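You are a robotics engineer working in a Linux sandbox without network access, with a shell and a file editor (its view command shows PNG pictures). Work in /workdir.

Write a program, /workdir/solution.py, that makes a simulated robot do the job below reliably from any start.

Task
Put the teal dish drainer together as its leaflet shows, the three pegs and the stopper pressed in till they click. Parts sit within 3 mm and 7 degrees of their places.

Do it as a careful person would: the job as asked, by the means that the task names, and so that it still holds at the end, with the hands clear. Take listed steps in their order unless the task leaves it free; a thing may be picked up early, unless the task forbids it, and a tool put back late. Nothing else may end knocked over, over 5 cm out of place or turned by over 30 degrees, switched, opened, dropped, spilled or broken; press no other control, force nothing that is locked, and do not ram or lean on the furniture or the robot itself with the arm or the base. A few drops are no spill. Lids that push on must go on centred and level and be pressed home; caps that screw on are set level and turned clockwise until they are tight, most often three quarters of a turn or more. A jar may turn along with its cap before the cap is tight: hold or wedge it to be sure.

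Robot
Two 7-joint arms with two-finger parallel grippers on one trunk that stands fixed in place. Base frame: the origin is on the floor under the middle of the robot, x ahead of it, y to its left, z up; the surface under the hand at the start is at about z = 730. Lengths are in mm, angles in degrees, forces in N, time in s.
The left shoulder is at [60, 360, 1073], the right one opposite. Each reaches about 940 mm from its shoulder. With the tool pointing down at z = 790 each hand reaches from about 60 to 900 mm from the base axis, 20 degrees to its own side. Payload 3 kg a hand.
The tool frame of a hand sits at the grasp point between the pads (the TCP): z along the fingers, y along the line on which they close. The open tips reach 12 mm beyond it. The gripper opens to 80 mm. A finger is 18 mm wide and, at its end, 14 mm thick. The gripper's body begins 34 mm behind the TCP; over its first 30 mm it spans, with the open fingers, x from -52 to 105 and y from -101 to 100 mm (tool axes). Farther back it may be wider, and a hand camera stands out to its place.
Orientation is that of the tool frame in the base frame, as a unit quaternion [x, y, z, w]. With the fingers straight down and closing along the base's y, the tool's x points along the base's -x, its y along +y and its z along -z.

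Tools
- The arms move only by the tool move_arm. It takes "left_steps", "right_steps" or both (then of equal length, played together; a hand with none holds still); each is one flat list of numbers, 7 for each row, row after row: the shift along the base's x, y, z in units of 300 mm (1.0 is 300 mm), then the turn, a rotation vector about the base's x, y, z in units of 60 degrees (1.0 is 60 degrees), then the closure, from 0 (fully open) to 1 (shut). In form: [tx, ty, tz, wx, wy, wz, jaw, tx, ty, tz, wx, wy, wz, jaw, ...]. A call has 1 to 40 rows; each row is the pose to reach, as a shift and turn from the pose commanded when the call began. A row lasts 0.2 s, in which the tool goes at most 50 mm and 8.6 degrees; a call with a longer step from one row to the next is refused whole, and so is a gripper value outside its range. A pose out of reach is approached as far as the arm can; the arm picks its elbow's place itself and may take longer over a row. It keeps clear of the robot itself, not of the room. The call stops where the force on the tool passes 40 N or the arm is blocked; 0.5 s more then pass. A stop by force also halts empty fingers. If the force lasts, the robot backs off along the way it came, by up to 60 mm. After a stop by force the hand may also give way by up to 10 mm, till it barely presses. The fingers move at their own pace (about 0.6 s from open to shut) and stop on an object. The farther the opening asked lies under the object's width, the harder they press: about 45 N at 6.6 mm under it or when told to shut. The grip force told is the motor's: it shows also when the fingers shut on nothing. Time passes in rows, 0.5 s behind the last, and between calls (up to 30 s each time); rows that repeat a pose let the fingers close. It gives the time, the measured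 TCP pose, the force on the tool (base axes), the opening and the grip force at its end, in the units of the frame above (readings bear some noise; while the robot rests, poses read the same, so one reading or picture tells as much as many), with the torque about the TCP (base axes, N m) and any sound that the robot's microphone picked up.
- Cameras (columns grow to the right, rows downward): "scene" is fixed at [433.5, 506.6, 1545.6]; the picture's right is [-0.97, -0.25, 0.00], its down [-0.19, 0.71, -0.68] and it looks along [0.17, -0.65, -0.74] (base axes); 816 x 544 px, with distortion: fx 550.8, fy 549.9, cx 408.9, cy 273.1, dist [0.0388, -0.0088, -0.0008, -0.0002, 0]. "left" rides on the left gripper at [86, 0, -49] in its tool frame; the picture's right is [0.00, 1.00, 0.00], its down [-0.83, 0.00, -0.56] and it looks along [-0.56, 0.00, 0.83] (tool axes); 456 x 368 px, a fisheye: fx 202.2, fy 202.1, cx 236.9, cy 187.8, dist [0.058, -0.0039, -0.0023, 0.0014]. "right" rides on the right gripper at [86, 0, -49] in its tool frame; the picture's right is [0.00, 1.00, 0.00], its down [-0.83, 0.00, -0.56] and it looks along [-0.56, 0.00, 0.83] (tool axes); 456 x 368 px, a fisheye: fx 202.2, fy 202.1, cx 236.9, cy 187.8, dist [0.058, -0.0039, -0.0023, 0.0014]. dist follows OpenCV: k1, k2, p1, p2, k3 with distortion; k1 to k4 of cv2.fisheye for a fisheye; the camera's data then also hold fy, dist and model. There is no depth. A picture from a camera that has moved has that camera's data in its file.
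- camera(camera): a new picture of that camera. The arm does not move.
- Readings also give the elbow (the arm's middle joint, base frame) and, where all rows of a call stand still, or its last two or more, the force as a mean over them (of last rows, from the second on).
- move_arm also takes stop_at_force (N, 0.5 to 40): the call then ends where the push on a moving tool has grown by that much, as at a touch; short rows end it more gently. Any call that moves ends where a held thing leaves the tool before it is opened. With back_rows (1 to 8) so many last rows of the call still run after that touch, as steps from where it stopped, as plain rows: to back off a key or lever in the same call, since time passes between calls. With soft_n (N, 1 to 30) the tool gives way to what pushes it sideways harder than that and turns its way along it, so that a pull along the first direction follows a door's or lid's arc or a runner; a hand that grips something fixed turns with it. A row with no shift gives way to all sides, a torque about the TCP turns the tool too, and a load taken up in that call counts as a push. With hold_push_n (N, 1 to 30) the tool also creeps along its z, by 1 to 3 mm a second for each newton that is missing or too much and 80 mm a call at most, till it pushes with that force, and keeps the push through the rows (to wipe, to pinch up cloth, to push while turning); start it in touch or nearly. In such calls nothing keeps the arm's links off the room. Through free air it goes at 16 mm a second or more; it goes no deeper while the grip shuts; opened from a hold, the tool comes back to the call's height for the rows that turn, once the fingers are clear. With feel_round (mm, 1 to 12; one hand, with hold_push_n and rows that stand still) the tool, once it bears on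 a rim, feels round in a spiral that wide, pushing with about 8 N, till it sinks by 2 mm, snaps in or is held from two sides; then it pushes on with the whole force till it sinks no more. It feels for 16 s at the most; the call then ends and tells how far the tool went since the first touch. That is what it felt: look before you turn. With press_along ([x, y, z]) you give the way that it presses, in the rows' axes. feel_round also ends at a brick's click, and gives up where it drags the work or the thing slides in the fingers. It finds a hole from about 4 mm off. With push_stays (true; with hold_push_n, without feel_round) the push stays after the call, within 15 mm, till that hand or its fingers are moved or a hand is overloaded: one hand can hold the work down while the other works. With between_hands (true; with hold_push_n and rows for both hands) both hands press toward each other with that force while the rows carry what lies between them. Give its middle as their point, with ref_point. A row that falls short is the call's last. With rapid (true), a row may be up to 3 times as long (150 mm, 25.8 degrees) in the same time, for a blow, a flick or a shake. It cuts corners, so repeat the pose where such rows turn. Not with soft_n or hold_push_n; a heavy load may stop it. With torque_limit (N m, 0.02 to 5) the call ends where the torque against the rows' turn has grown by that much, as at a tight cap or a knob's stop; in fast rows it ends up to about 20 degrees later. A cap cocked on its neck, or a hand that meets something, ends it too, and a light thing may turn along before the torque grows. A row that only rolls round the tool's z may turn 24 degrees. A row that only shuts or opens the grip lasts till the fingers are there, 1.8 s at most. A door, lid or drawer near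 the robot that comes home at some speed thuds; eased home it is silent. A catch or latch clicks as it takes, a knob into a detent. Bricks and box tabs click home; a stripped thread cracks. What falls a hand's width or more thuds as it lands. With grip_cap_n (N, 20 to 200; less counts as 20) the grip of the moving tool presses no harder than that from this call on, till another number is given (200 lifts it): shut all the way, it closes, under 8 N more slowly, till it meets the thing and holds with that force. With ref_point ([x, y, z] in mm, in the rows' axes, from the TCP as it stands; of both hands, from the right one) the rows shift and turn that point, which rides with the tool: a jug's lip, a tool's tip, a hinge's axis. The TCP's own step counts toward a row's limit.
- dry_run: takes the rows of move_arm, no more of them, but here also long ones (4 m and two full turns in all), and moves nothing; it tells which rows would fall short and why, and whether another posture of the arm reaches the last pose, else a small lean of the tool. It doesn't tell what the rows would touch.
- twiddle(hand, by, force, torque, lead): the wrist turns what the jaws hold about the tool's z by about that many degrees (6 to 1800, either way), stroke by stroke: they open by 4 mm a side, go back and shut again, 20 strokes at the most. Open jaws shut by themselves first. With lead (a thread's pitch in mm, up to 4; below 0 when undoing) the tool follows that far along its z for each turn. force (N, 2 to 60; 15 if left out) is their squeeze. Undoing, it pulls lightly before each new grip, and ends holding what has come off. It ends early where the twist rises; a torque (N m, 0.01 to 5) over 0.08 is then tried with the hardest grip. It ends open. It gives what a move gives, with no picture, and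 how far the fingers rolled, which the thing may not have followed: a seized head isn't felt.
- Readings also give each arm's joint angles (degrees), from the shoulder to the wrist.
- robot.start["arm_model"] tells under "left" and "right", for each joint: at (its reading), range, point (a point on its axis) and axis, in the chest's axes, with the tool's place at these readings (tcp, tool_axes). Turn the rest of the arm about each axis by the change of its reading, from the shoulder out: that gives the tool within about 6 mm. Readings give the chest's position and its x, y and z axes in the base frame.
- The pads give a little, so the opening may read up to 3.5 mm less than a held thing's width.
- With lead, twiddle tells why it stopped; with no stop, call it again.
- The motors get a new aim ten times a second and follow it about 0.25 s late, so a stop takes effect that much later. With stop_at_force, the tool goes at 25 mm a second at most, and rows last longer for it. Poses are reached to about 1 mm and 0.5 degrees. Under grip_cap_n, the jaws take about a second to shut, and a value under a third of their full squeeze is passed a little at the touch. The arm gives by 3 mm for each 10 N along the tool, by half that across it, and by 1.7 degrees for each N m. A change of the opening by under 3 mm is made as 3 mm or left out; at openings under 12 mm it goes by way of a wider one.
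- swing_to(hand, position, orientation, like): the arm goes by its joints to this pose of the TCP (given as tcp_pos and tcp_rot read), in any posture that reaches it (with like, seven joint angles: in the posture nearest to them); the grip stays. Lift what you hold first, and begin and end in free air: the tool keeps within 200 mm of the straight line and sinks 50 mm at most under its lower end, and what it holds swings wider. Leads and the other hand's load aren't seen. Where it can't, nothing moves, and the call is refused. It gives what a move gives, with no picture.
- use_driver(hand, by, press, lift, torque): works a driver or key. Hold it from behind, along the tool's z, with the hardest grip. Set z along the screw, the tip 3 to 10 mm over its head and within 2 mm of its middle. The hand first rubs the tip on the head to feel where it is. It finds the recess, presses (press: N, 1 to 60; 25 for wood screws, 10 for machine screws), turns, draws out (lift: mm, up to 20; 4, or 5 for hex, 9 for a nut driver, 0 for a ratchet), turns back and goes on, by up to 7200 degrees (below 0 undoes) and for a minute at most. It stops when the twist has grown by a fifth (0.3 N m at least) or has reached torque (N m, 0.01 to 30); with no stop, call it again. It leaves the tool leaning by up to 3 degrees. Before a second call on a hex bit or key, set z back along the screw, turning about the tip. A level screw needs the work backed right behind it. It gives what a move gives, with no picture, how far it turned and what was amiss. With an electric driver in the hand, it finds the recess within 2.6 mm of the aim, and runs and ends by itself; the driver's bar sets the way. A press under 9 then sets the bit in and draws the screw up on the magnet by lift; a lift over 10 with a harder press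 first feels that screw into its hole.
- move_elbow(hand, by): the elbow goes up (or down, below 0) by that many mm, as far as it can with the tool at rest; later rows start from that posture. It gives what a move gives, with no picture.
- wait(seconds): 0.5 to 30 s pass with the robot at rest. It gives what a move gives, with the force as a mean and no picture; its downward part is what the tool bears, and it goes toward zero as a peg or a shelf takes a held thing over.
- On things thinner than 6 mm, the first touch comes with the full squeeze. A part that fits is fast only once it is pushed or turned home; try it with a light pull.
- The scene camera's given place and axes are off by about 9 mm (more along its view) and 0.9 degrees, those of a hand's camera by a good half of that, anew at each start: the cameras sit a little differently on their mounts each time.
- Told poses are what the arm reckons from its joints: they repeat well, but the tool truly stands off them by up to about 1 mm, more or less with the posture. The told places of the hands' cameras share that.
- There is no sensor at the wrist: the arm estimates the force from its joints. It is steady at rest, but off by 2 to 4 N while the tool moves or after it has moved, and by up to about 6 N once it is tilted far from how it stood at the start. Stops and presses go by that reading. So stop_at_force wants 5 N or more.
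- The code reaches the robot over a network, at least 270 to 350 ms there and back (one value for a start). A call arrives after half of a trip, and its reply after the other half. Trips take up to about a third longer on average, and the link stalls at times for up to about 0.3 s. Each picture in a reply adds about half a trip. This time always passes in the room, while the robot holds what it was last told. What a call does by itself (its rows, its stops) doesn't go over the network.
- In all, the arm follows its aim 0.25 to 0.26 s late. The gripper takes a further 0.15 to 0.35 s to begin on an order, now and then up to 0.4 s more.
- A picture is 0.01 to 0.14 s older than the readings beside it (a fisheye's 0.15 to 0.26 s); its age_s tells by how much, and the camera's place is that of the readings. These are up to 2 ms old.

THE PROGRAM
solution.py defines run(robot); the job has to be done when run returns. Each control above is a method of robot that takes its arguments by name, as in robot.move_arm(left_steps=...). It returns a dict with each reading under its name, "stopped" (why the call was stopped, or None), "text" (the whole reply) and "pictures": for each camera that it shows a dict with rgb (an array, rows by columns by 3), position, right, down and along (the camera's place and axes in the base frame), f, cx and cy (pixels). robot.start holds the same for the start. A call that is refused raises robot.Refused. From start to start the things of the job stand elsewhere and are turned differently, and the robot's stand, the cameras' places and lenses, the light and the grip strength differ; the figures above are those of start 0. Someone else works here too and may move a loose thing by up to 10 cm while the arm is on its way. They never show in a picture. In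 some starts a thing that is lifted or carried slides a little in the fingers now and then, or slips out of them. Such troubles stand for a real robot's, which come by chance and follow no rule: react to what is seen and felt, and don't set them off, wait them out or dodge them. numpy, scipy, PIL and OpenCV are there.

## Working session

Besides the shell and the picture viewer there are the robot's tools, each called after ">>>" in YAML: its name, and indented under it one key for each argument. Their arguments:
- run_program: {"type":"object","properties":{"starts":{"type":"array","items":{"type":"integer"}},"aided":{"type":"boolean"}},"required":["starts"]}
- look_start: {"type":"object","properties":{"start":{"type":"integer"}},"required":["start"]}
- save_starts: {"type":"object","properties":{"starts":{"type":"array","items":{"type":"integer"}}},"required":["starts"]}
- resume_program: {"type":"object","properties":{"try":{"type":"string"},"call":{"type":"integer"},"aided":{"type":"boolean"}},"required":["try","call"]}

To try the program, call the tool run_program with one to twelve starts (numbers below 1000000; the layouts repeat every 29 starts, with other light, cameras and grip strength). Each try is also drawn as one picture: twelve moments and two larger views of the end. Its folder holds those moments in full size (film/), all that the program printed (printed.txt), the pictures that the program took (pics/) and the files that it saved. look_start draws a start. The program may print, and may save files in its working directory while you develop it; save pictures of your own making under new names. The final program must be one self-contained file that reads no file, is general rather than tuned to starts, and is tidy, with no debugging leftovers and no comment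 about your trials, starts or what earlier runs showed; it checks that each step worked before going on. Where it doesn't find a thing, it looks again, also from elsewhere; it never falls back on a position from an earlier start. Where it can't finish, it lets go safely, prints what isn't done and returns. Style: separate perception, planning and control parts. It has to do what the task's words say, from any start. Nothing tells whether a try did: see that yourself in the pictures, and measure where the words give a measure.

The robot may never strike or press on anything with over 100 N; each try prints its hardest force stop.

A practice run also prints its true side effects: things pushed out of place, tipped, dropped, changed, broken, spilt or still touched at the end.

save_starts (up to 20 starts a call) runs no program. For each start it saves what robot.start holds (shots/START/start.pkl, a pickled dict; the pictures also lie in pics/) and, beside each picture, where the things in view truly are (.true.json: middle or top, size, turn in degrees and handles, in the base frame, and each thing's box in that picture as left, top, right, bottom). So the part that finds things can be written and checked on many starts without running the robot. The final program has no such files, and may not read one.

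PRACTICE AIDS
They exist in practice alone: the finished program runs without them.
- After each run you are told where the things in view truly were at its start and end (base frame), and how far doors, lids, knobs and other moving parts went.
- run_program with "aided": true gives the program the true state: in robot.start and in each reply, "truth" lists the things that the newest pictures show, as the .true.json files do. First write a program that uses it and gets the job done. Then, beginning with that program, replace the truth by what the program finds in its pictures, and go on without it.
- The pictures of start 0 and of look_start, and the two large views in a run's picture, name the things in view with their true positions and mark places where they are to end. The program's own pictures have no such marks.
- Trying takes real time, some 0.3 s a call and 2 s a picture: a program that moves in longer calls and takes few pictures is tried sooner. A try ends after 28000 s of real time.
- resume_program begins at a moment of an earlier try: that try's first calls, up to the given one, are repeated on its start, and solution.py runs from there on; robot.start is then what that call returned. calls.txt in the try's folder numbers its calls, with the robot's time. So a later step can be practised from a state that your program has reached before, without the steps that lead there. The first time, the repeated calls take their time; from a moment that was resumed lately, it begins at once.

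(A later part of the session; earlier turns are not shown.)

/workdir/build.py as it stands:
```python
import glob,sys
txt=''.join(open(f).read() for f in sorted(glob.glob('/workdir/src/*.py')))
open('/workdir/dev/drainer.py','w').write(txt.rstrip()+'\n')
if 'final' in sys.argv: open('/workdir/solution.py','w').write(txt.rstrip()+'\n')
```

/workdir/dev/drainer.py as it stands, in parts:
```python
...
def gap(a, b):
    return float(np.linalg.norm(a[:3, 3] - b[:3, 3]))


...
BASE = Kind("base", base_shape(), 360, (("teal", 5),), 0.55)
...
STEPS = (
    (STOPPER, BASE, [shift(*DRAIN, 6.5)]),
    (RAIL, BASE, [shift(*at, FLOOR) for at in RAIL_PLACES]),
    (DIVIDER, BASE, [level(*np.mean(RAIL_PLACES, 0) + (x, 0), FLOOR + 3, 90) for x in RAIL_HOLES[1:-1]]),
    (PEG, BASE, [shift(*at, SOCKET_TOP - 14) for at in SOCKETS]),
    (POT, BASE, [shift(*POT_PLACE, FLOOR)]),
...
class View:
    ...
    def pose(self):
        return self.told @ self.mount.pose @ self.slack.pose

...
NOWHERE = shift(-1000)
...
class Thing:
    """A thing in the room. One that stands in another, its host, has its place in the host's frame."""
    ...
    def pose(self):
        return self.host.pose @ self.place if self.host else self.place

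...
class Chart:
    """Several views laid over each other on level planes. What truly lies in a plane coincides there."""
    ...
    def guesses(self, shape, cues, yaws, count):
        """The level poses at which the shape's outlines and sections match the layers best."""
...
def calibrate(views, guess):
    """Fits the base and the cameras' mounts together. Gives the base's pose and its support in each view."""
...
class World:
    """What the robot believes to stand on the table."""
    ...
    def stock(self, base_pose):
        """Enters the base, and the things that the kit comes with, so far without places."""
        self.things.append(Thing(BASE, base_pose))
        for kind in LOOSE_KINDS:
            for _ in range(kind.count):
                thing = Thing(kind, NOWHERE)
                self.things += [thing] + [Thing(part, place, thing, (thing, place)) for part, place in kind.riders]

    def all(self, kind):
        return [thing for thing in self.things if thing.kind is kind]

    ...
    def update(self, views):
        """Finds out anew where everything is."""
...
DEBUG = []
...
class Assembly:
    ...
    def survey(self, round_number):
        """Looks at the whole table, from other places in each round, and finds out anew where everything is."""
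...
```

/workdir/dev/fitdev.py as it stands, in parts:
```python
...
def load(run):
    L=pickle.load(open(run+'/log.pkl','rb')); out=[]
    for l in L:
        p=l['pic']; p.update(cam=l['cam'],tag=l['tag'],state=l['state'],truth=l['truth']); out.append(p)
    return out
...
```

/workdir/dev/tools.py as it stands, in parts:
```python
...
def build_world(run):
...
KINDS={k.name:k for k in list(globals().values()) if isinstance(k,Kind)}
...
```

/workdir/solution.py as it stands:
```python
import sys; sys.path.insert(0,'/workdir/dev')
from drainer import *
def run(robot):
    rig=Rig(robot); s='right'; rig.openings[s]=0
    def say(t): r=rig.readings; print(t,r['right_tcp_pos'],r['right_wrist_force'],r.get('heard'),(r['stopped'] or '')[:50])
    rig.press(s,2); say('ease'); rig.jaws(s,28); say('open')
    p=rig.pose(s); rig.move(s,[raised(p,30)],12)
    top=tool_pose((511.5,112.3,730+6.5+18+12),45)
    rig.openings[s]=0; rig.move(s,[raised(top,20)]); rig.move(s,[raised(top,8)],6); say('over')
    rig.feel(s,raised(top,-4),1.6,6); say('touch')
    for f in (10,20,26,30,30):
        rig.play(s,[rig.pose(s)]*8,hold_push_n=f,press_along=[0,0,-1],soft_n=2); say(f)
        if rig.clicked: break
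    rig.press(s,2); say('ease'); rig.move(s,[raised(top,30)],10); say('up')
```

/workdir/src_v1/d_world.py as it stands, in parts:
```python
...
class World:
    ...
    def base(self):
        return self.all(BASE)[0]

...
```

```bash
cd /workdir && for f in harness.py sol_dev.py summ.py calls.py tr.py pm.py t_plan.py t_world.py tools.py mkworlds.py; do echo "=== $f"; cat dev/$f; done; cat /tmp/t20.py; cat py; ls runs
```

```text
=== harness.py
"""dev wrapper: records all replies (for offline replay) and prints DEBUG entries to dbg.txt"""
import sys,pickle,traceback,time,glob,resource; sys.path.insert(0,'/workdir/dev')
import numpy as np, cv2, drainer
cv2.setNumThreads(1)
np.set_printoptions(precision=1,suppress=True,linewidth=200)
class Log(list):
    def __init__(s,out): s.out=out; s.n=0; s.t=0
    def append(s,e):
        p=e[2]; r=np.degrees(cv2.Rodrigues(p[:3,:3].copy())[0].ravel())
        if e[0] in('plan','held'): r=np.degrees(cv2.Rodrigues((p@drainer.DOWN)[:3,:3].copy())[0].ravel())
        s.say(f'{e[0]} {e[1]} '+('' if e[0]=='touch' else f'{p[:3,3]} {r}'))
    def say(s,t): print(f'{s.n:4} {s.t:5.0f}s {t}'.replace('np.float64','').replace('np.int64',''),file=s.out,flush=True)
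class Rec:
    def __init__(s,robot,log): s.r=robot; s.start=robot.start; s.Refused=robot.Refused; s.f=open('rec.pkl','wb'); s.log=log; pickle.dump(('start',{},dict(robot.start,pictures=None)),s.f)
    def __getattr__(s,name):
        def call(**kw):
            s.log.n+=1; snapshot(s.log.n)
            try: o=getattr(s.r,name)(**kw)
            except s.Refused as e: pickle.dump((name,kw,str(e)),s.f); s.log.say(f'REFUSED {name} {e}'); raise
            k=dict(o); k['pictures']={c:dict(p,rgb=cv2.imencode('.png',p['rgb'])[1]) for c,p in (o.get('pictures') or {}).items()}
            pickle.dump((name,kw,k),s.f); s.f.flush(); note(s.log,name,kw,o); return o
        return call
def note(log,name,kw,o):
    log.t=o.get('time_s',log.t)
    if o.get('heard'): log.say('heard '+str(o['heard']))
    if o.get('stopped') and 'as much as was asked' not in o['stopped']: log.say('STOP '+o['stopped'][:150])
    if name=='dry_run' and 'every row is in' not in o['text']: log.say('DRY '+o['text'][:200])
ASM=[]; SN=[]
def snapshot(n):
    if not ASM: return
    A=ASM[0]; W=A.world; T=W.things; l=A.load
    if not SN: SN.extend([open('snap.pkl','wb'),None])
    c=W.clutter.astype(np.uint16); same=SN[1] is not None and (c==SN[1]).all(); SN[1]=c
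    pickle.dump(dict(n=n,things=[(t.kind.name,t.place,T.index(t.host) if t.host else None,t.seat) for t in T],clutter=None if same else c,
        mounts={h:m.pose for h,m in A.rig.mounts.items()},load=l and (l.side,T.index(l.part),l.grip)),SN[0]); SN[0].flush()
def run(robot):
    init=drainer.Assembly.__init__
    def init2(s,r): init(s,r); ASM.append(s)
    drainer.Assembly.__init__=init2
    log=drainer.DEBUG=Log(open('dbg.txt','w'))
    def pr(*a): print(f'{log.n} {log.t:.0f}s',*a); log.say('PRINT '+' '.join(map(str,a)))
    drainer.print=pr
    try: drainer.run(Rec(robot,log))
    except Exception: log.say(traceback.format_exc()); print(traceback.format_exc()[-500:])
    log.say(f'cpu {time.process_time():.0f} mem {resource.getrusage(0).ru_maxrss//1024}')
class Done(BaseException): pass
def records(run):
    f=open(run+'/rec.pkl','rb')
    while True:
        try: yield pickle.load(f)
        except EOFError: return
class Replay:
    class Refused(Exception): pass
    def __init__(s,run,log,until=1e9): s.L=list(records(run)); s.start=s.L[0][2]; s.log=log; s.until=until
    def __getattr__(s,name):
        def call(**kw):
            s.log.n+=1
            if s.log.n>=len(s.L) or s.log.n>s.until: raise Done()
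            n,k,o=s.L[s.log.n]
            if n!=name: print('DIVERGED',s.log.n,n,name); raise Done()
            if isinstance(o,str): raise s.Refused(o)
            o=dict(o,pictures={c:dict(p,rgb=cv2.imdecode(p['rgb'],1)) for c,p in o['pictures'].items()}); note(s.log,name,kw,o); return o
        return call
def replay(run,until=1e9,out=sys.stdout):
    log=drainer.DEBUG=Log(out); A=drainer.Assembly(Replay(run,log,until))
    try: A.run()
    except Done: pass
    return A
=== sol_dev.py
import os, sys
os.environ['OMP_NUM_THREADS'] = os.environ['OPENBLAS_NUM_THREADS'] = '1'
sys.path.insert(0, '/workdir/dev')
from harness import run
=== summ.py
import sys,re,glob
for d in sorted(glob.glob(f'/workdir/runs/{sys.argv[1]}_start*')):
    if len(sys.argv)>2 and d.split('start')[1] not in sys.argv[2:]: continue
    out=''; A=None; L=open(d+'/dbg.txt').read().split('\n')
    for l in L:
        m=re.match(r' *(\d+) +(\d+)s (.*)',l)
        if not m: continue
        n,t,r=m.groups()
        if r.startswith('plan'):
            k=re.findall(r"'(.*?)', '(.*?)', \((.*?)\)",r)[0]; out+=f' |{n} {k[0][:3]} {k[1][0]}{k[2]}'
        elif r.startswith('touch'): out+=(' p' if "'p'" in r else ' t')+re.findall(r'-?\d+\.\d*',r)[0]
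        elif r.startswith('dheld'):
            s=float(r.split()[1])
            if A is None: A=s
            else:
                if s-A>.08: out+=f' SLID@{n}({A},{r[6:]})'
                elif A<.55 and 'sto' not in out[-30:]: out+=f' weak{A}'
                A=None
        elif r.startswith('placed'):
            v=[float(x) for x in re.findall(r'-?\d+\.\d*',r)]
            if v[0]<.6 or max(map(abs,v[1:3]))>1.5 or abs(v[3])>2 or max(map(abs,v[4:]))>2: out+=' '+re.sub(' +',' ',r)
        elif r.startswith('track'):
            s=float(re.findall(r'\d\.\d+',r)[0]); v=[float(x) for x in re.findall(r'-?\d+\.\d*',r)][1:]
            if s<.55 or max(map(abs,v[:2]))>2: out+=f' @{n}'+re.sub(' +',' ',r[5:r.index(']')+1])
        elif r.startswith(('PRINT','STOP','REFUSED','Traceback','cpu','NOTE')): out+=f' @{n} '+r[:90]
        elif r.startswith('heard') and 'snap' not in r: out+=f' @{n} '+r
    print(d.split('/')[-1],out,'\n')
=== calls.py
import sys; from harness import *
run,a,b=sys.argv[1],int(sys.argv[2]),int(sys.argv[3])
for i,(n,k,o) in enumerate(records('runs/'+run)):
    if a<=i<=b and n!='camera':
        if isinstance(o,str): print(i,n,o); continue
        s=[x for x in k if x.endswith('_steps')]
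        if n=='dry_run' or not s: print(i,n,o['text'][:100]); continue
        h=s[0][:-6]; r=np.array(k[s[0]]).reshape(-1,7)
        print(i,h,len(r),'last',r[-1,:3]*300,r[-1,3:6]*60,round(80*(1-r[-1,6])),{x:v for x,v in k.items() if x not in s and x!='press_along'},'->',np.array(o[h+'_tcp_pos']),'F',np.array(o[h+'_wrist_force']),'w',o[h+'_grip_width'],o.get('heard') or '',(o['stopped'] or '')[:60])
=== tr.py
import sys; from harness import *
import glob
run,name,a,b=sys.argv[1],sys.argv[2],int(sys.argv[3]),int(sys.argv[4]); last=None
for i,(n,k,o) in enumerate(records(glob.glob('runs/'+run+'*')[0])):
    if a<=i<=b and not isinstance(o,str) and o.get('truth') and n in('camera','start'):
        t=[(x['centre'],x['yaw'],x['tilt']) for x in o['truth'] if name in x['name']]
        if t and t!=last: print(i,k.get('camera'),t); last=t
=== pm.py
"""post-mortem: state and views at any call of a recorded run"""
from tools import *
import harness, drainer, glob
class PM:
    def __init__(s,run):
        s.run=run=glob.glob('/workdir/runs/'+run+'*')[0]; s.L=list(harness.records(run)); s.S={}; f=open(run+'/snap.pkl','rb'); c=None
        while True:
            try: d=pickle.load(f)
            except EOFError: break
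            c=d['clutter']=c if d['clutter'] is None else d['clutter']; s.S[d['n']]=d
        drainer.DEBUG=harness.Log(sys.stdout)
    def world(s,n):
        """world and load as they were just before call n"""
        d=s.S[min(n,max(s.S))]; W=World(); W.clutter=d['clutter'].astype(float); W.things=[Thing(KINDS[k],p.copy(),None,seat) for k,p,h,seat in d['things']]
        for t,e in zip(W.things,d['things']): t.host=None if e[2] is None else W.things[e[2]]
        l=d['load']; return W,l and (l[0],W.things[l[1]],l[2])
    def state(s,n):
        while isinstance(s.L[n][2],str) or s.L[n][0] in('dry_run','camera'): n-=1
        return s.L[n][2]
    def tool(s,n,h): return toolpose(s.state(n),h)
    def view(s,n):
        name,kw,o=s.L[n]; h=kw['camera']; p=o['pictures'][h]; st=s.state(n)
        v=View(dict(p,rgb=cv2.imdecode(p['rgb'],1)),Estimate(s.S[max(s.S)]['mounts'][h]),[(hand_shape(round(st[k+'_grip_width']),k==h),toolpose(st,k)) for k in SIDES]); v.side=h; return v
    def looks(s,a=0,b=1e9): return [i for i,r in enumerate(s.L) if r[0]=='camera' and a<=i<=b]
    def overlay(s,n,sc=4,what='load',at=None,pad=40):
        v=s.view(n); m=n+1
        while m<len(s.L) and s.L[m][0]=='camera': m+=1
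        W,l=s.world(at or m); S=[]; held=[(l[1].kind.shape,s.tool(n,l[0])@inverse(l[2]))] if l else []
        if l: S.append(Sighting(v,held[0][0],Estimate(held[0][1]),W.bodies(),hand_margin=.7))
        if what=='load' and l:
            q=(S[0].project()[0]+.5)*sc if len(S[0].points) else np.array([[200*sc,200*sc]])
        S+=[Sighting(v,t.kind.shape,Estimate(t.pose),W.bodies([t])+held) for t in W.things if t.pose[2,3]]
        im=show(v,S,sc,False)[::-1,::-1]
        if what!='all':
            if not(what=='load' and l): q=np.vstack([(v.project(carry(t.pose,t.kind.shape.corners))+.5)*sc for t in W.things if t.kind.name==what and t.pose[2,3]])
            a=np.maximum(q.min(0)-pad,0).astype(int); b=(q.max(0)+pad).astype(int); im=im[a[1]:b[1],a[0]:b[0]]
        im=im[::-1,::-1].copy(); cv2.putText(im,f'{n}{v.side[0]}',(2,14),0,.5,(0,255,255),1); return im
if __name__=='__main__':
    P=PM(sys.argv[1]); what,sc=sys.argv[2],float(sys.argv[3]); ns=[]
    for a in sys.argv[4:]: ns+=P.looks(*map(int,a.split('-'))) if '-' in a else [int(a)]
    cv2.imwrite('/workdir/v/pm.png',tile([P.overlay(n,sc,what) for n in ns],1400))
=== t_plan.py
from tools import *
import sys
only=[a for a in sys.argv[1:] if not a.isdigit()]
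for s in [int(a) for a in sys.argv[1:] if a.isdigit()]:
    W=load_world(f'worlds/{s}.pkl'); o=f'{s}: '; t0=time.time()
    for kind,hk,seats in STEPS:
        seats=list(seats); host=W.all(hk)[0]
        if kind is DIVIDER: seats=sorted(seats,key=lambda seat:-(W.base.pose@seat)[1,3])
        while seats:
            parts=[t for t in W.all(kind) if t.seat is None]
            if only and kind.name[:3] not in only:
                parts[0].host,parts[0].place,parts[0].seat=host,seats[0],seats.pop(0); continue
            t=next(transfers(W,parts,host,seats[0]),None)
            for _ in range(4):
              if kind is RAIL and (not t or t.cost>AWKWARD):
                t1=time.time(); d=drags(W,parts); o+=f'[was {t.cost if t else 99:.1f} {time.time()-t1:.0f}s '
                if d: d=d[0]; o+=f'DRAG {d.side[0]}{d.cost:.1f} {d.part.pose[:2,3].round()}->{d.goal[:2,3].round()} r{wrap(yaw_of(d.goal)-yaw_of(d.part.pose)):.0f} l{tilt_of(d.touch@DOWN):.0f} o{d.opening:.0f}'.replace('.',''); d.part.place=d.goal; t=next(transfers(W,parts,host,seats[0]),None)
                o+='] '
                if not d: break
            if t:
                p=t.part; g=t.grip; lean=tilt_of(g@DOWN); oth=other(t.side); hov=raised(host.pose@t.goal,kind.handling.entry+HOVER)
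                r=route(t.side,p.pose@g,hov@g,Relief(W,[p]),p.kind.handling.width,arm_spheres(oth,rest_pose(oth)),carry(inverse(g),kind.shape.skin))
                p.host,p.place=None,NOWHERE; vp=viewpoints(oth,kind,hov,hov@g,W,Relief(W))
                if t.cost>5 or r is None or not vp: o+=f"{kind.name[:3]} {t.side[0]}{t.cost:.1f}"+(f"/l{lean:.0f}" if lean>1 else '')+(f"/o{g[0,3]:.0f}" if g[0,3] else '')+(' NOROUTE' if r is None else '')+('' if vp else ' NOVIEW')+' '
                goal=t.goal
            else: p=parts[0]; goal=seats[0]; o+=f'{kind.name[:3]} NONE{p.pose[:2,3].round()} '
            p.host,p.place,p.seat=host,goal,seats.pop(0)
    print(o,round(time.time()-t0),flush=True)
=== t_world.py
from tools import *
for s in map(int,sys.argv[1:]):
    t0=time.time(); W,T,b=build_world(f'runs/008_start{s}'); dump_world(W,f'worlds/{s%29}.pkl')
    tb=[t for t in T if t['name']=='drainer base'][0]
    print(s,round(gap(W.base.pose,tpose(tb)),1),round(wrap(yaw_of(W.base.pose)-tb['yaw']),1),round(min(b),2),DEBUG[-1][1],DEBUG[-1][2][:3,3],[t['centre'] for t in T if 'leaf' in t['name']],round(time.time()-t0))
=== tools.py
import sys,pickle,time; sys.path.insert(0,'/workdir/dev')
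from drainer import *
np.set_printoptions(precision=2,suppress=True,linewidth=160)
def toolpose(st,h): return frame(st[h+'_tcp_pos'],Rotation.from_quat(st[h+'_tcp_rot']).as_matrix())
def survey(run):
    L=pickle.load(open(run+'/log.pkl','rb')); M={h:Estimate(np.eye(4),5,.6) for h in('left','right')}; V=[]; th={}
    for l in L:
        for t in l['truth'] or []: th[(t['name'],tuple(t['centre']))]=t
        if l['cam']=='scene': continue
        h=l['cam']; v=View(l['pic'],M[h],[(hand_shape(round(l["state"][h+"_grip_width"]),True),toolpose(l['state'],h))]); v.tag=l['tag']; v.side=h; V.append(v)
    return V,M,list(th.values())
def tpose(t): return level(t['centre'][0],t['centre'][1],t['foot_top_z'][0],t['yaw'])
def show(view,sightings=(),sc=3,crop=True,pad=30):
    im=view.picture['rgb'][:,:,::-1].astype(float); im=(255*(im/np.percentile(im,99.8)).clip(0,1)**.8).astype(np.uint8)
    im=cv2.resize(im,None,fx=sc,fy=sc,interpolation=cv2.INTER_CUBIC); Q=[]
    for s in sightings:
        s.select()
        if not len(s.points): continue
        s.match(2.5); q=(s.project()[0]+.5)*sc-.5; Q.append(q)
        for u,w,o in zip(q,s.weights,s.offsets): cv2.circle(im,(int(u[0]*8),int(u[1]*8)),8,(0,255,0) if w>.1 and abs(o)<.8 else (0,0,255),-1,cv2.LINE_AA,3)
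    if crop and Q:
        q=np.vstack(Q); a=np.maximum(q.min(0)-pad,0).astype(int); b=(q.max(0)+pad).astype(int); im=im[a[1]:b[1],a[0]:b[0]]
    return im[::-1,::-1].copy()
def tile(ims,W=1600):
    rows=[];cur=[];x=0
    for im in ims:
        if x+im.shape[1]>W and cur: rows.append(cur);cur=[];x=0
        cur.append(im[:,:W]);x+=im.shape[1]
    rows.append(cur); out=[]
    for r in rows:
        h=max(i.shape[0] for i in r); o=np.zeros((h,W,3),np.uint8); x=0
        for i in r: o[:i.shape[0],x:x+i.shape[1]]=i; x+=i.shape[1]
        out.append(o)
    return np.vstack(out)
def calibrated(run):
    V,M,T=survey(run)
    tb=[t for t in T if t['name']=='drainer base'][0]
    B=Estimate(tpose(tb),(20,20,2),(.05,.05,10))
    fit([Sighting(v,BASE_OUTLINE,B,hand_margin=8) for v in V],(20,12,8,4),'teal')
    for v in V: v.slack=Estimate(np.eye(4),.3,.05)
    fit([Sighting(v,BASE.shape,B) for v in V],(3,2,1.5,1.5))
    for v in V: v.slack=Estimate(v.slack.pose)
    for h in M: M[h].spread[:]=1e-7; M[h].moved[:]=0
    return V,M,T,B
def ortho(v,pose,xs,ys,z,res=.25):
    X=np.arange(xs[0],xs[1],res);Y=np.arange(ys[1],ys[0],-res)
    P=np.dstack([*np.meshgrid(X,Y),np.full((len(Y),len(X)),z)])
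    im=look_up(v.picture['rgb'].astype(np.float32),v.project(carry(pose,P)),cv2.INTER_CUBIC)
    return (255*(im/np.percentile(im,99.8)).clip(0,1)**.8).astype(np.uint8)[:,:,::-1].copy()
def build_world(run):
    V,M,T=survey(run); W=World()
    g=Chart([v for v in V if v.tag=='over']).guesses(BASE.shape,BASE.cues,(0,180),1)[0]
    p,b=calibrate(V,g); W.things.append(Thing(BASE,p)); ch=Chart(V)
    for k in LOOSE_KINDS:
        for _ in range(k.count):
            t=Thing(k,level(0,0,0)); W.things+=[t]+[Thing(a,p,t) for a,p in k.riders]; W.locate(t,ch)
    W.locate_leaflet(ch); W.measure_clutter(V)
    return W,T,b
def dump_world(W,f): pickle.dump(([(t.kind.name,t.place,W.things.index(t.host) if t.host else None) for t in W.things],W.clutter),open(f,'wb'))
KINDS={k.name:k for k in list(globals().values()) if isinstance(k,Kind)}
def load_world(f):
    L,c=pickle.load(open(f,'rb')); W=World(); W.clutter=c
    W.things=[Thing(KINDS[n],p) for n,p,h in L]
    for t,(n,p,h) in zip(W.things,L): t.host=None if h is None else W.things[h]
    return W
=== mkworlds.py
from tools import *
import json,glob,os
cl=load_world('worlds/13.pkl').clutter
for s in range(29):
    if 13<=s<=22: continue
    T={}
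    for f in glob.glob(f'shots/{s}/pics/*.true.json'):
        for t in json.load(open(f))['things']: T[(t['name'],tuple(t['centre']))]=t
    T=list(T.values()); g=lambda n:[t for t in T if n in t['name']]
    W=World(); W.things.append(Thing(BASE,tpose(g('drainer base')[0]))); W.stock(); miss=[]
    def put(kind,ts,i=0):
        if len(ts)>i: c=np.mean([t['centre'] for t in ts],0) if kind in(PEG_BLOCK,DIVIDER_BLOCK) else ts[i]['centre']; W.all(kind)[i].place=level(c[0],c[1],730,ts[i]['yaw'])
        else: miss.append(kind.name)
    put(CUP,g('cutlery cup')); put(POT,g('brush pot')); put(RAIL,g('rail')); put(RAIL,g('rail'),1); put(STOPPER,g('stopper')); put(SLOTTED_BLOCK,g('partition')); put(PEG_BLOCK,g('glass peg')); put(DIVIDER_BLOCK,g('plate divider'))
    L=g('leaflet')
    if L: W.things.append(Thing(LEAFLET,level(L[0]['centre'][0]-94,L[0]['centre'][1],731,-90)))
    else: W.things.append(Thing(LEAFLET,level(max([855]+[carry(t.pose,t.kind.shape.corners)[:,0].max()+22 for t in W.things if t.pose[2,3]]),0,731,-90))); miss.append('leaflet')
    print(s,miss,len(g('glass peg')),len(g('plate div')),end='; '); dump_world(W,f'worlds/{s}.pkl')
from tools import *
import drainer
for s in map(int,sys.argv[1:]):
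    t0=time.time(); n0=len(DEBUG); W,T,b=build_world(f'runs/008_start{s}')
    print(s,[(e[0][:7],e[1]) for e in DEBUG[n0:] if e[0] in('stopper','cutlery cup','brush pot','peg block')],round(time.time()-t0))
#!/bin/bash
cd /workdir; PYTHONPATH=/workdir/dev:$PYTHONPATH exec python3 "$@"
002_start1
004_start8
005_start8
006_start8
007_start0
008_start100
008_start101
008_start102
008_start103
008_start104
008_start105
008_start106
008_start107
008_start108
008_start109
009_start100
010_start100
011_start100
012_start100
013_start100
014_start100
015_start100
015_start117
016_start100
016_start117
017_start101
017_start104
017_start106
017_start116
017_start117
017_start118
017_start119
017_start122
017_start123
018_start101
019_start126
019_start127
019_start128
019_start130
019_start136
019_start137
019_start141
019_start148
019_start151
020_start128
021_start128
```

```bash
cd /workdir && python3 - <<'E'
import re
t=open('dev/tools.py').read()
a=t.index('def build_world'); b=t.index('def dump_world')
t=t[:a]+'''def build_world(run):
    V,M,T=survey(run); W=World()
    g=Chart([v for v in V if v.tag=='over']).guesses(BASE.shape,BASE.cues,(0,180),1)[0]
    p,b=calibrate(V,g); W.stock(p); W.update(V)
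    return W,T,b
'''+t[b:]
a=t.index('def load_world')
t=t[:a]+'''def relink(W):
    """homes of the riders: they follow their block in the list"""
    for i,t in enumerate(W.things):
        for j,(k,p) in enumerate(t.kind.riders): W.things[i+1+j].home=(t,p)
        if t.host is None and (t.place[0,3]==-1000 or t.place[2,3]==0): t.place=NOWHERE
        if t.seat is not None: t.seat=min((s for k,_,S in STEPS if k is t.kind for s in S),key=lambda s:gap(s,t.seat))
def load_world(f):
    L,c=pickle.load(open(f,'rb')); W=World(); W.clutter=c
    W.things=[Thing(KINDS[n],p) for n,p,h in L]
    for t,(n,p,h) in zip(W.things,L): t.host=None if h is None else W.things[h]
    relink(W)
    return W
'''
open('dev/tools.py','w').write(t)
t=open('dev/pm.py').read()
t=t.replace("Thing(KINDS[k],p.copy(),None,seat)","Thing(KINDS[k],p.copy(),seat=seat)").replace("        l=d['load']; return W","        relink(W); l=d['load']; return W")
t=t.replace("for t in W.things if t.pose[2,3]]","for t in W.things if not t.missing]").replace("t.kind.name==what and t.pose[2,3]","t.kind.name==what and not t.missing")
open('dev/pm.py','w').write(t)
t=open('dev/t_plan.py').read().replace('W.base.pose','W.all(BASE)[0].pose'); open('dev/t_plan.py','w').write(t)
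E
cat > /tmp/t20.py <<'E'
from tools import *
import drainer
for s in map(int,sys.argv[1:]):
    t0=time.time(); n0=len(DEBUG); W,T,b=build_world(f'runs/008_start{s}')
    o=''
    for e in DEBUG[n0:]:
        if e[0]=='placed': o+=' '+e[1][1:4]
        else:
            x=sorted(e[1])[::-1]; o+=f' {e[0][:4]}{x[0]:.2f}/{x[1]:.2f}'.replace('0.','.')
    print(s,o,[t.kind.name for t in W.things if t.missing],'clutter',(W.clutter>0).sum(),round(time.time()-t0),flush=True)
E
python3 build.py; (./py /tmp/t20.py 100 101 102 103 104 > /tmp/a.txt 2>&1 &  ./py /tmp/t20.py 105 106 107 108 109 > /tmp/b.txt 2>&1; wait); cat /tmp/a.txt /tmp/b.txt
```

```text
100  base.89/.89 cutl.62/.45 brus.75/.34 divi.83/.66 slot.67/.33 rail.85/.69 rail.87/.69 peg .82/.58 stop.80/.41 leaf.68/.45 .78 .85 .85 .85 .83 .73 .88 .83 .86 [] clutter 5379 36
101  base.87/.17 cutl.65/.39 brus.61/.34 divi.82/.68 slot.68/.37 rail.73/.66 rail.66/.48 peg .83/.58 stop.75/.45 leaf.69/.20 .83 .85 .86 .81 .81 .74 .80 .86 .85 [] clutter 3828 35
102  base.91/.91 cutl.62/.35 brus.64/.36 divi.80/.60 slot.71/.35 rail.77/.75 rail.77/.75 peg .80/.57 stop.83/.48 leaf.72/.39 .75 .80 .82 .81 .79 .75 .79 .80 .80 [] clutter 14143 32
103  base.90/.90 cutl.63/.40 brus.68/.39 divi.85/.73 slot.68/.38 rail.83/.79 rail.80/.67 peg .85/.61 stop.81/.44 leaf.75/.34 .85 .88 .85 .80 .80 .75 .87 .88 .86 [] clutter 4793 33
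104  base.88/.88 cutl.62/.40 brus.62/.32 divi.78/.65 slot.64/.35 rail.81/.72 rail.90/.77 peg .83/.58 stop.74/.40 leaf.69/.28 .75 .78 .75 .74 .72 .71 .85 .86 .81 [] clutter 5343 34
105  base.87/.87 cutl.61/.31 brus.65/.38 divi.82/.69 slot.66/.37 rail.77/.74 rail.74/.32 peg .79/.57 stop.69/.39 leaf.72/.32 .83 .84 .85 .86 .83 .72 .81 .81 .81 [] clutter 2564 35
106  base.88/.18 cutl.65/.43 brus.72/.37 divi.83/.70 slot.69/.39 rail.85/.75 rail.91/.80 peg .83/.61 stop.78/.43 leaf.75/.52 .77 .85 .81 .86 .86 .73 .85 .81 .89 [] clutter 5334 35
107  base.90/.35 cutl.67/.32 brus.73/.34 divi.81/.65 slot.70/.35 rail.84/.78 rail.82/.62 peg .85/.62 stop.81/.50 leaf.73/.46 .75 .81 .79 .81 .78 .70 .82 .89 .93 [] clutter 10119 33
108  base.87/.87 cutl.60/.30 brus.67/.35 divi.73/.56 slot.65/.35 rail.73/.63 rail.65/.63 peg .84/.59 stop.78/.52 leaf.69/.22 .69 .70 .72 .78 .69 .68 .79 .87 .87 [] clutter 8145 35
109  base.87/.39 cutl.62/.41 brus.66/.33 divi.81/.67 slot.66/.34 rail.76/.72 rail.78/.73 peg .81/.54 stop.73/.40 leaf.65/.36 .80 .81 .85 .84 .74 .72 .83 .83 .76 [] clutter 5254 33
```

```bash
cd /workdir && (OMP_NUM_THREADS=1 timeout 560 ./py dev/t_plan.py 14 6 0 1 2 4 5 7 8 9 10 12 13 15 > /tmp/a.txt 2>&1 &  OMP_NUM_THREADS=1 timeout 560 ./py dev/t_plan.py 3 11 16 17 18 19 20 21 22 23 24 25 26 27 28 > /tmp/b.txt 2>&1; wait); cat /tmp/a.txt /tmp/b.txt
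```

```text
14: [was 99.0 7s DRAG l60 [878 237]->[858 337] r0 l26 o0] [was 99.0 5s DRAG l28 [858 337]->[818 377] r0 l7 o56] rai l6.9/o60 [was 99.0 5s DRAG l85 [884 -58]->[844 -18] r0 l43 o0] [was 99.0 7s DRAG l58 [844 -18]->[824  22] r0 l26 o0] [was 99.0 7s DRAG l44 [824  22]->[824  62] r-30 l14 o56] [was 99.0 6s DRAG l43 [824  62]->[804 102] r0 l14 o56] rai l5.2  44
6: sto r6.4/l30 [was 99.0 4s DRAG r41 [841 -85]->[781 -65] r-15 l35 o56] rai r5.1 [was 99.0 4s DRAG r52 [ 902 -119]->[ 882 -119] r0 l35 o56] [was 99.0 4s DRAG r37 [ 882 -119]->[ 822 -119] r30 l28 o56] rai r6.1/l20  15
0: [was 99.0 0s DRAG r21 [ 799 -100]->[ 759 -100] r0 l7 o56]  5
1: rai l8.3/l10/o60  4
2: [was 9.6 4s DRAG l20 [793  28]->[753  48] r0 l21 o56] [was 99.0 1s DRAG l31 [832   9]->[752  49] r0 l35 o56]  9
4: rai r7.2/l20 [was 99.0 1s DRAG l50 [839  40]->[759  80] r0 l26 o0]  5
5: [was 10.6 4s DRAG l24 [804  92]->[764 192] r30 l7 o56]  8
7: [was 9.8 4s DRAG l58 [796 -32]->[776 108] r0 l14 o0] cut r5.8/l20  9
8: rai r7.9/l10 [was 99.0 2s DRAG r31 [831  -3]->[771 117] r0 l35 o56]  6
9: [was 99.0 1s DRAG l24 [845 120]->[785 120] r0 l21 o56]  6
10: rai l8.1/l20/o-20 [was 99.0 6s DRAG l48 [878 244]->[818 344] r15 l28 o56]  11
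12: sto r5.2/l20 rai r5.1/o20 rai l8.2/l10/o-60  6
13: [was 99.0 0s DRAG l26 [850 277]->[810 277] r0 l14 o56]  4
15: [was 99.0 1s DRAG l27 [846 233]->[806 173] r0 l7 o56] [was 9.5 0s DRAG l15 [806 173]->[786 173] r0 l7 o56] peg r5.1/l20 peg l5.0/l30  7
3: rai l6.3/l10 [was 99.0 6s DRAG l49 [911 241]->[871 281] r0 l28 o56] [was 99.0 3s DRAG l47 [871 281]->[831 321] r0 l26 o0]  14
11: sto r5.8 [was 99.0 4s DRAG l67 [789 -12]->[809 168] r0 l26 o0] [was 99.0 3s DRAG l38 [809 168]->[809 268] r0 l7 o56]  11
16: rai l5.2 [was 99.0 1s DRAG l32 [843  37]->[763  77] r0 l35 o56]  6
17: [was 99.0 4s DRAG l20 [805  53]->[765 -67] r0 l21 o56] [was 99.0 1s DRAG l31 [842  31]->[762 -49] r0 l35 o56]  10
18: rai l7.1/l20 [was 99.0 1s DRAG r27 [845 -68]->[765 -68] r0 l35 o56]  5
19: [was 99.0 1s DRAG l21 [805  50]->[765  90] r0 l21 o56] rai l5.2/l10 [was 99.0 1s DRAG l35 [842  30]->[762  70] r0 l28 o56]  6
20: [was 10.5 1s DRAG r36 [797  58]->[ 777 -242] r0 l28 o56] rai r6.2/l10/o-40 [was 99.0 1s DRAG l25 [835  73]->[795  93] r0 l28 o56] div l5.5/l10  7
21: rai l7.6/l30 [was 99.0 2s DRAG l52 [895 337]->[815 417] r0 l26 o0]  6
22: [was 99.0 1s DRAG l28 [838  55]->[778 115] r0 l35 o56]  5
23: rai l5.2 [was 99.0 1s DRAG l25 [843 178]->[783 138] r0 l21 o56]  5
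24: [was 99.0 1s DRAG l22 [824  83]->[764 103] r0 l21 o56]  5
25: sto r5.3/l20 rai l5.8 rai l7.8/l10/o40  5
26: [was 99.0 0s DRAG l22 [835 114]->[775 114] r0 l21 o56]  5
27: rai l5.9 [was 99.0 1s DRAG l26 [842  65]->[762  65] r0 l35 o56]  6
28: rai l5.3 bru r6.4/l30  5
```

```bash
cd /workdir && python3 build.py && cp dev/sol_dev.py solution.py
```

```text
(no output)
```

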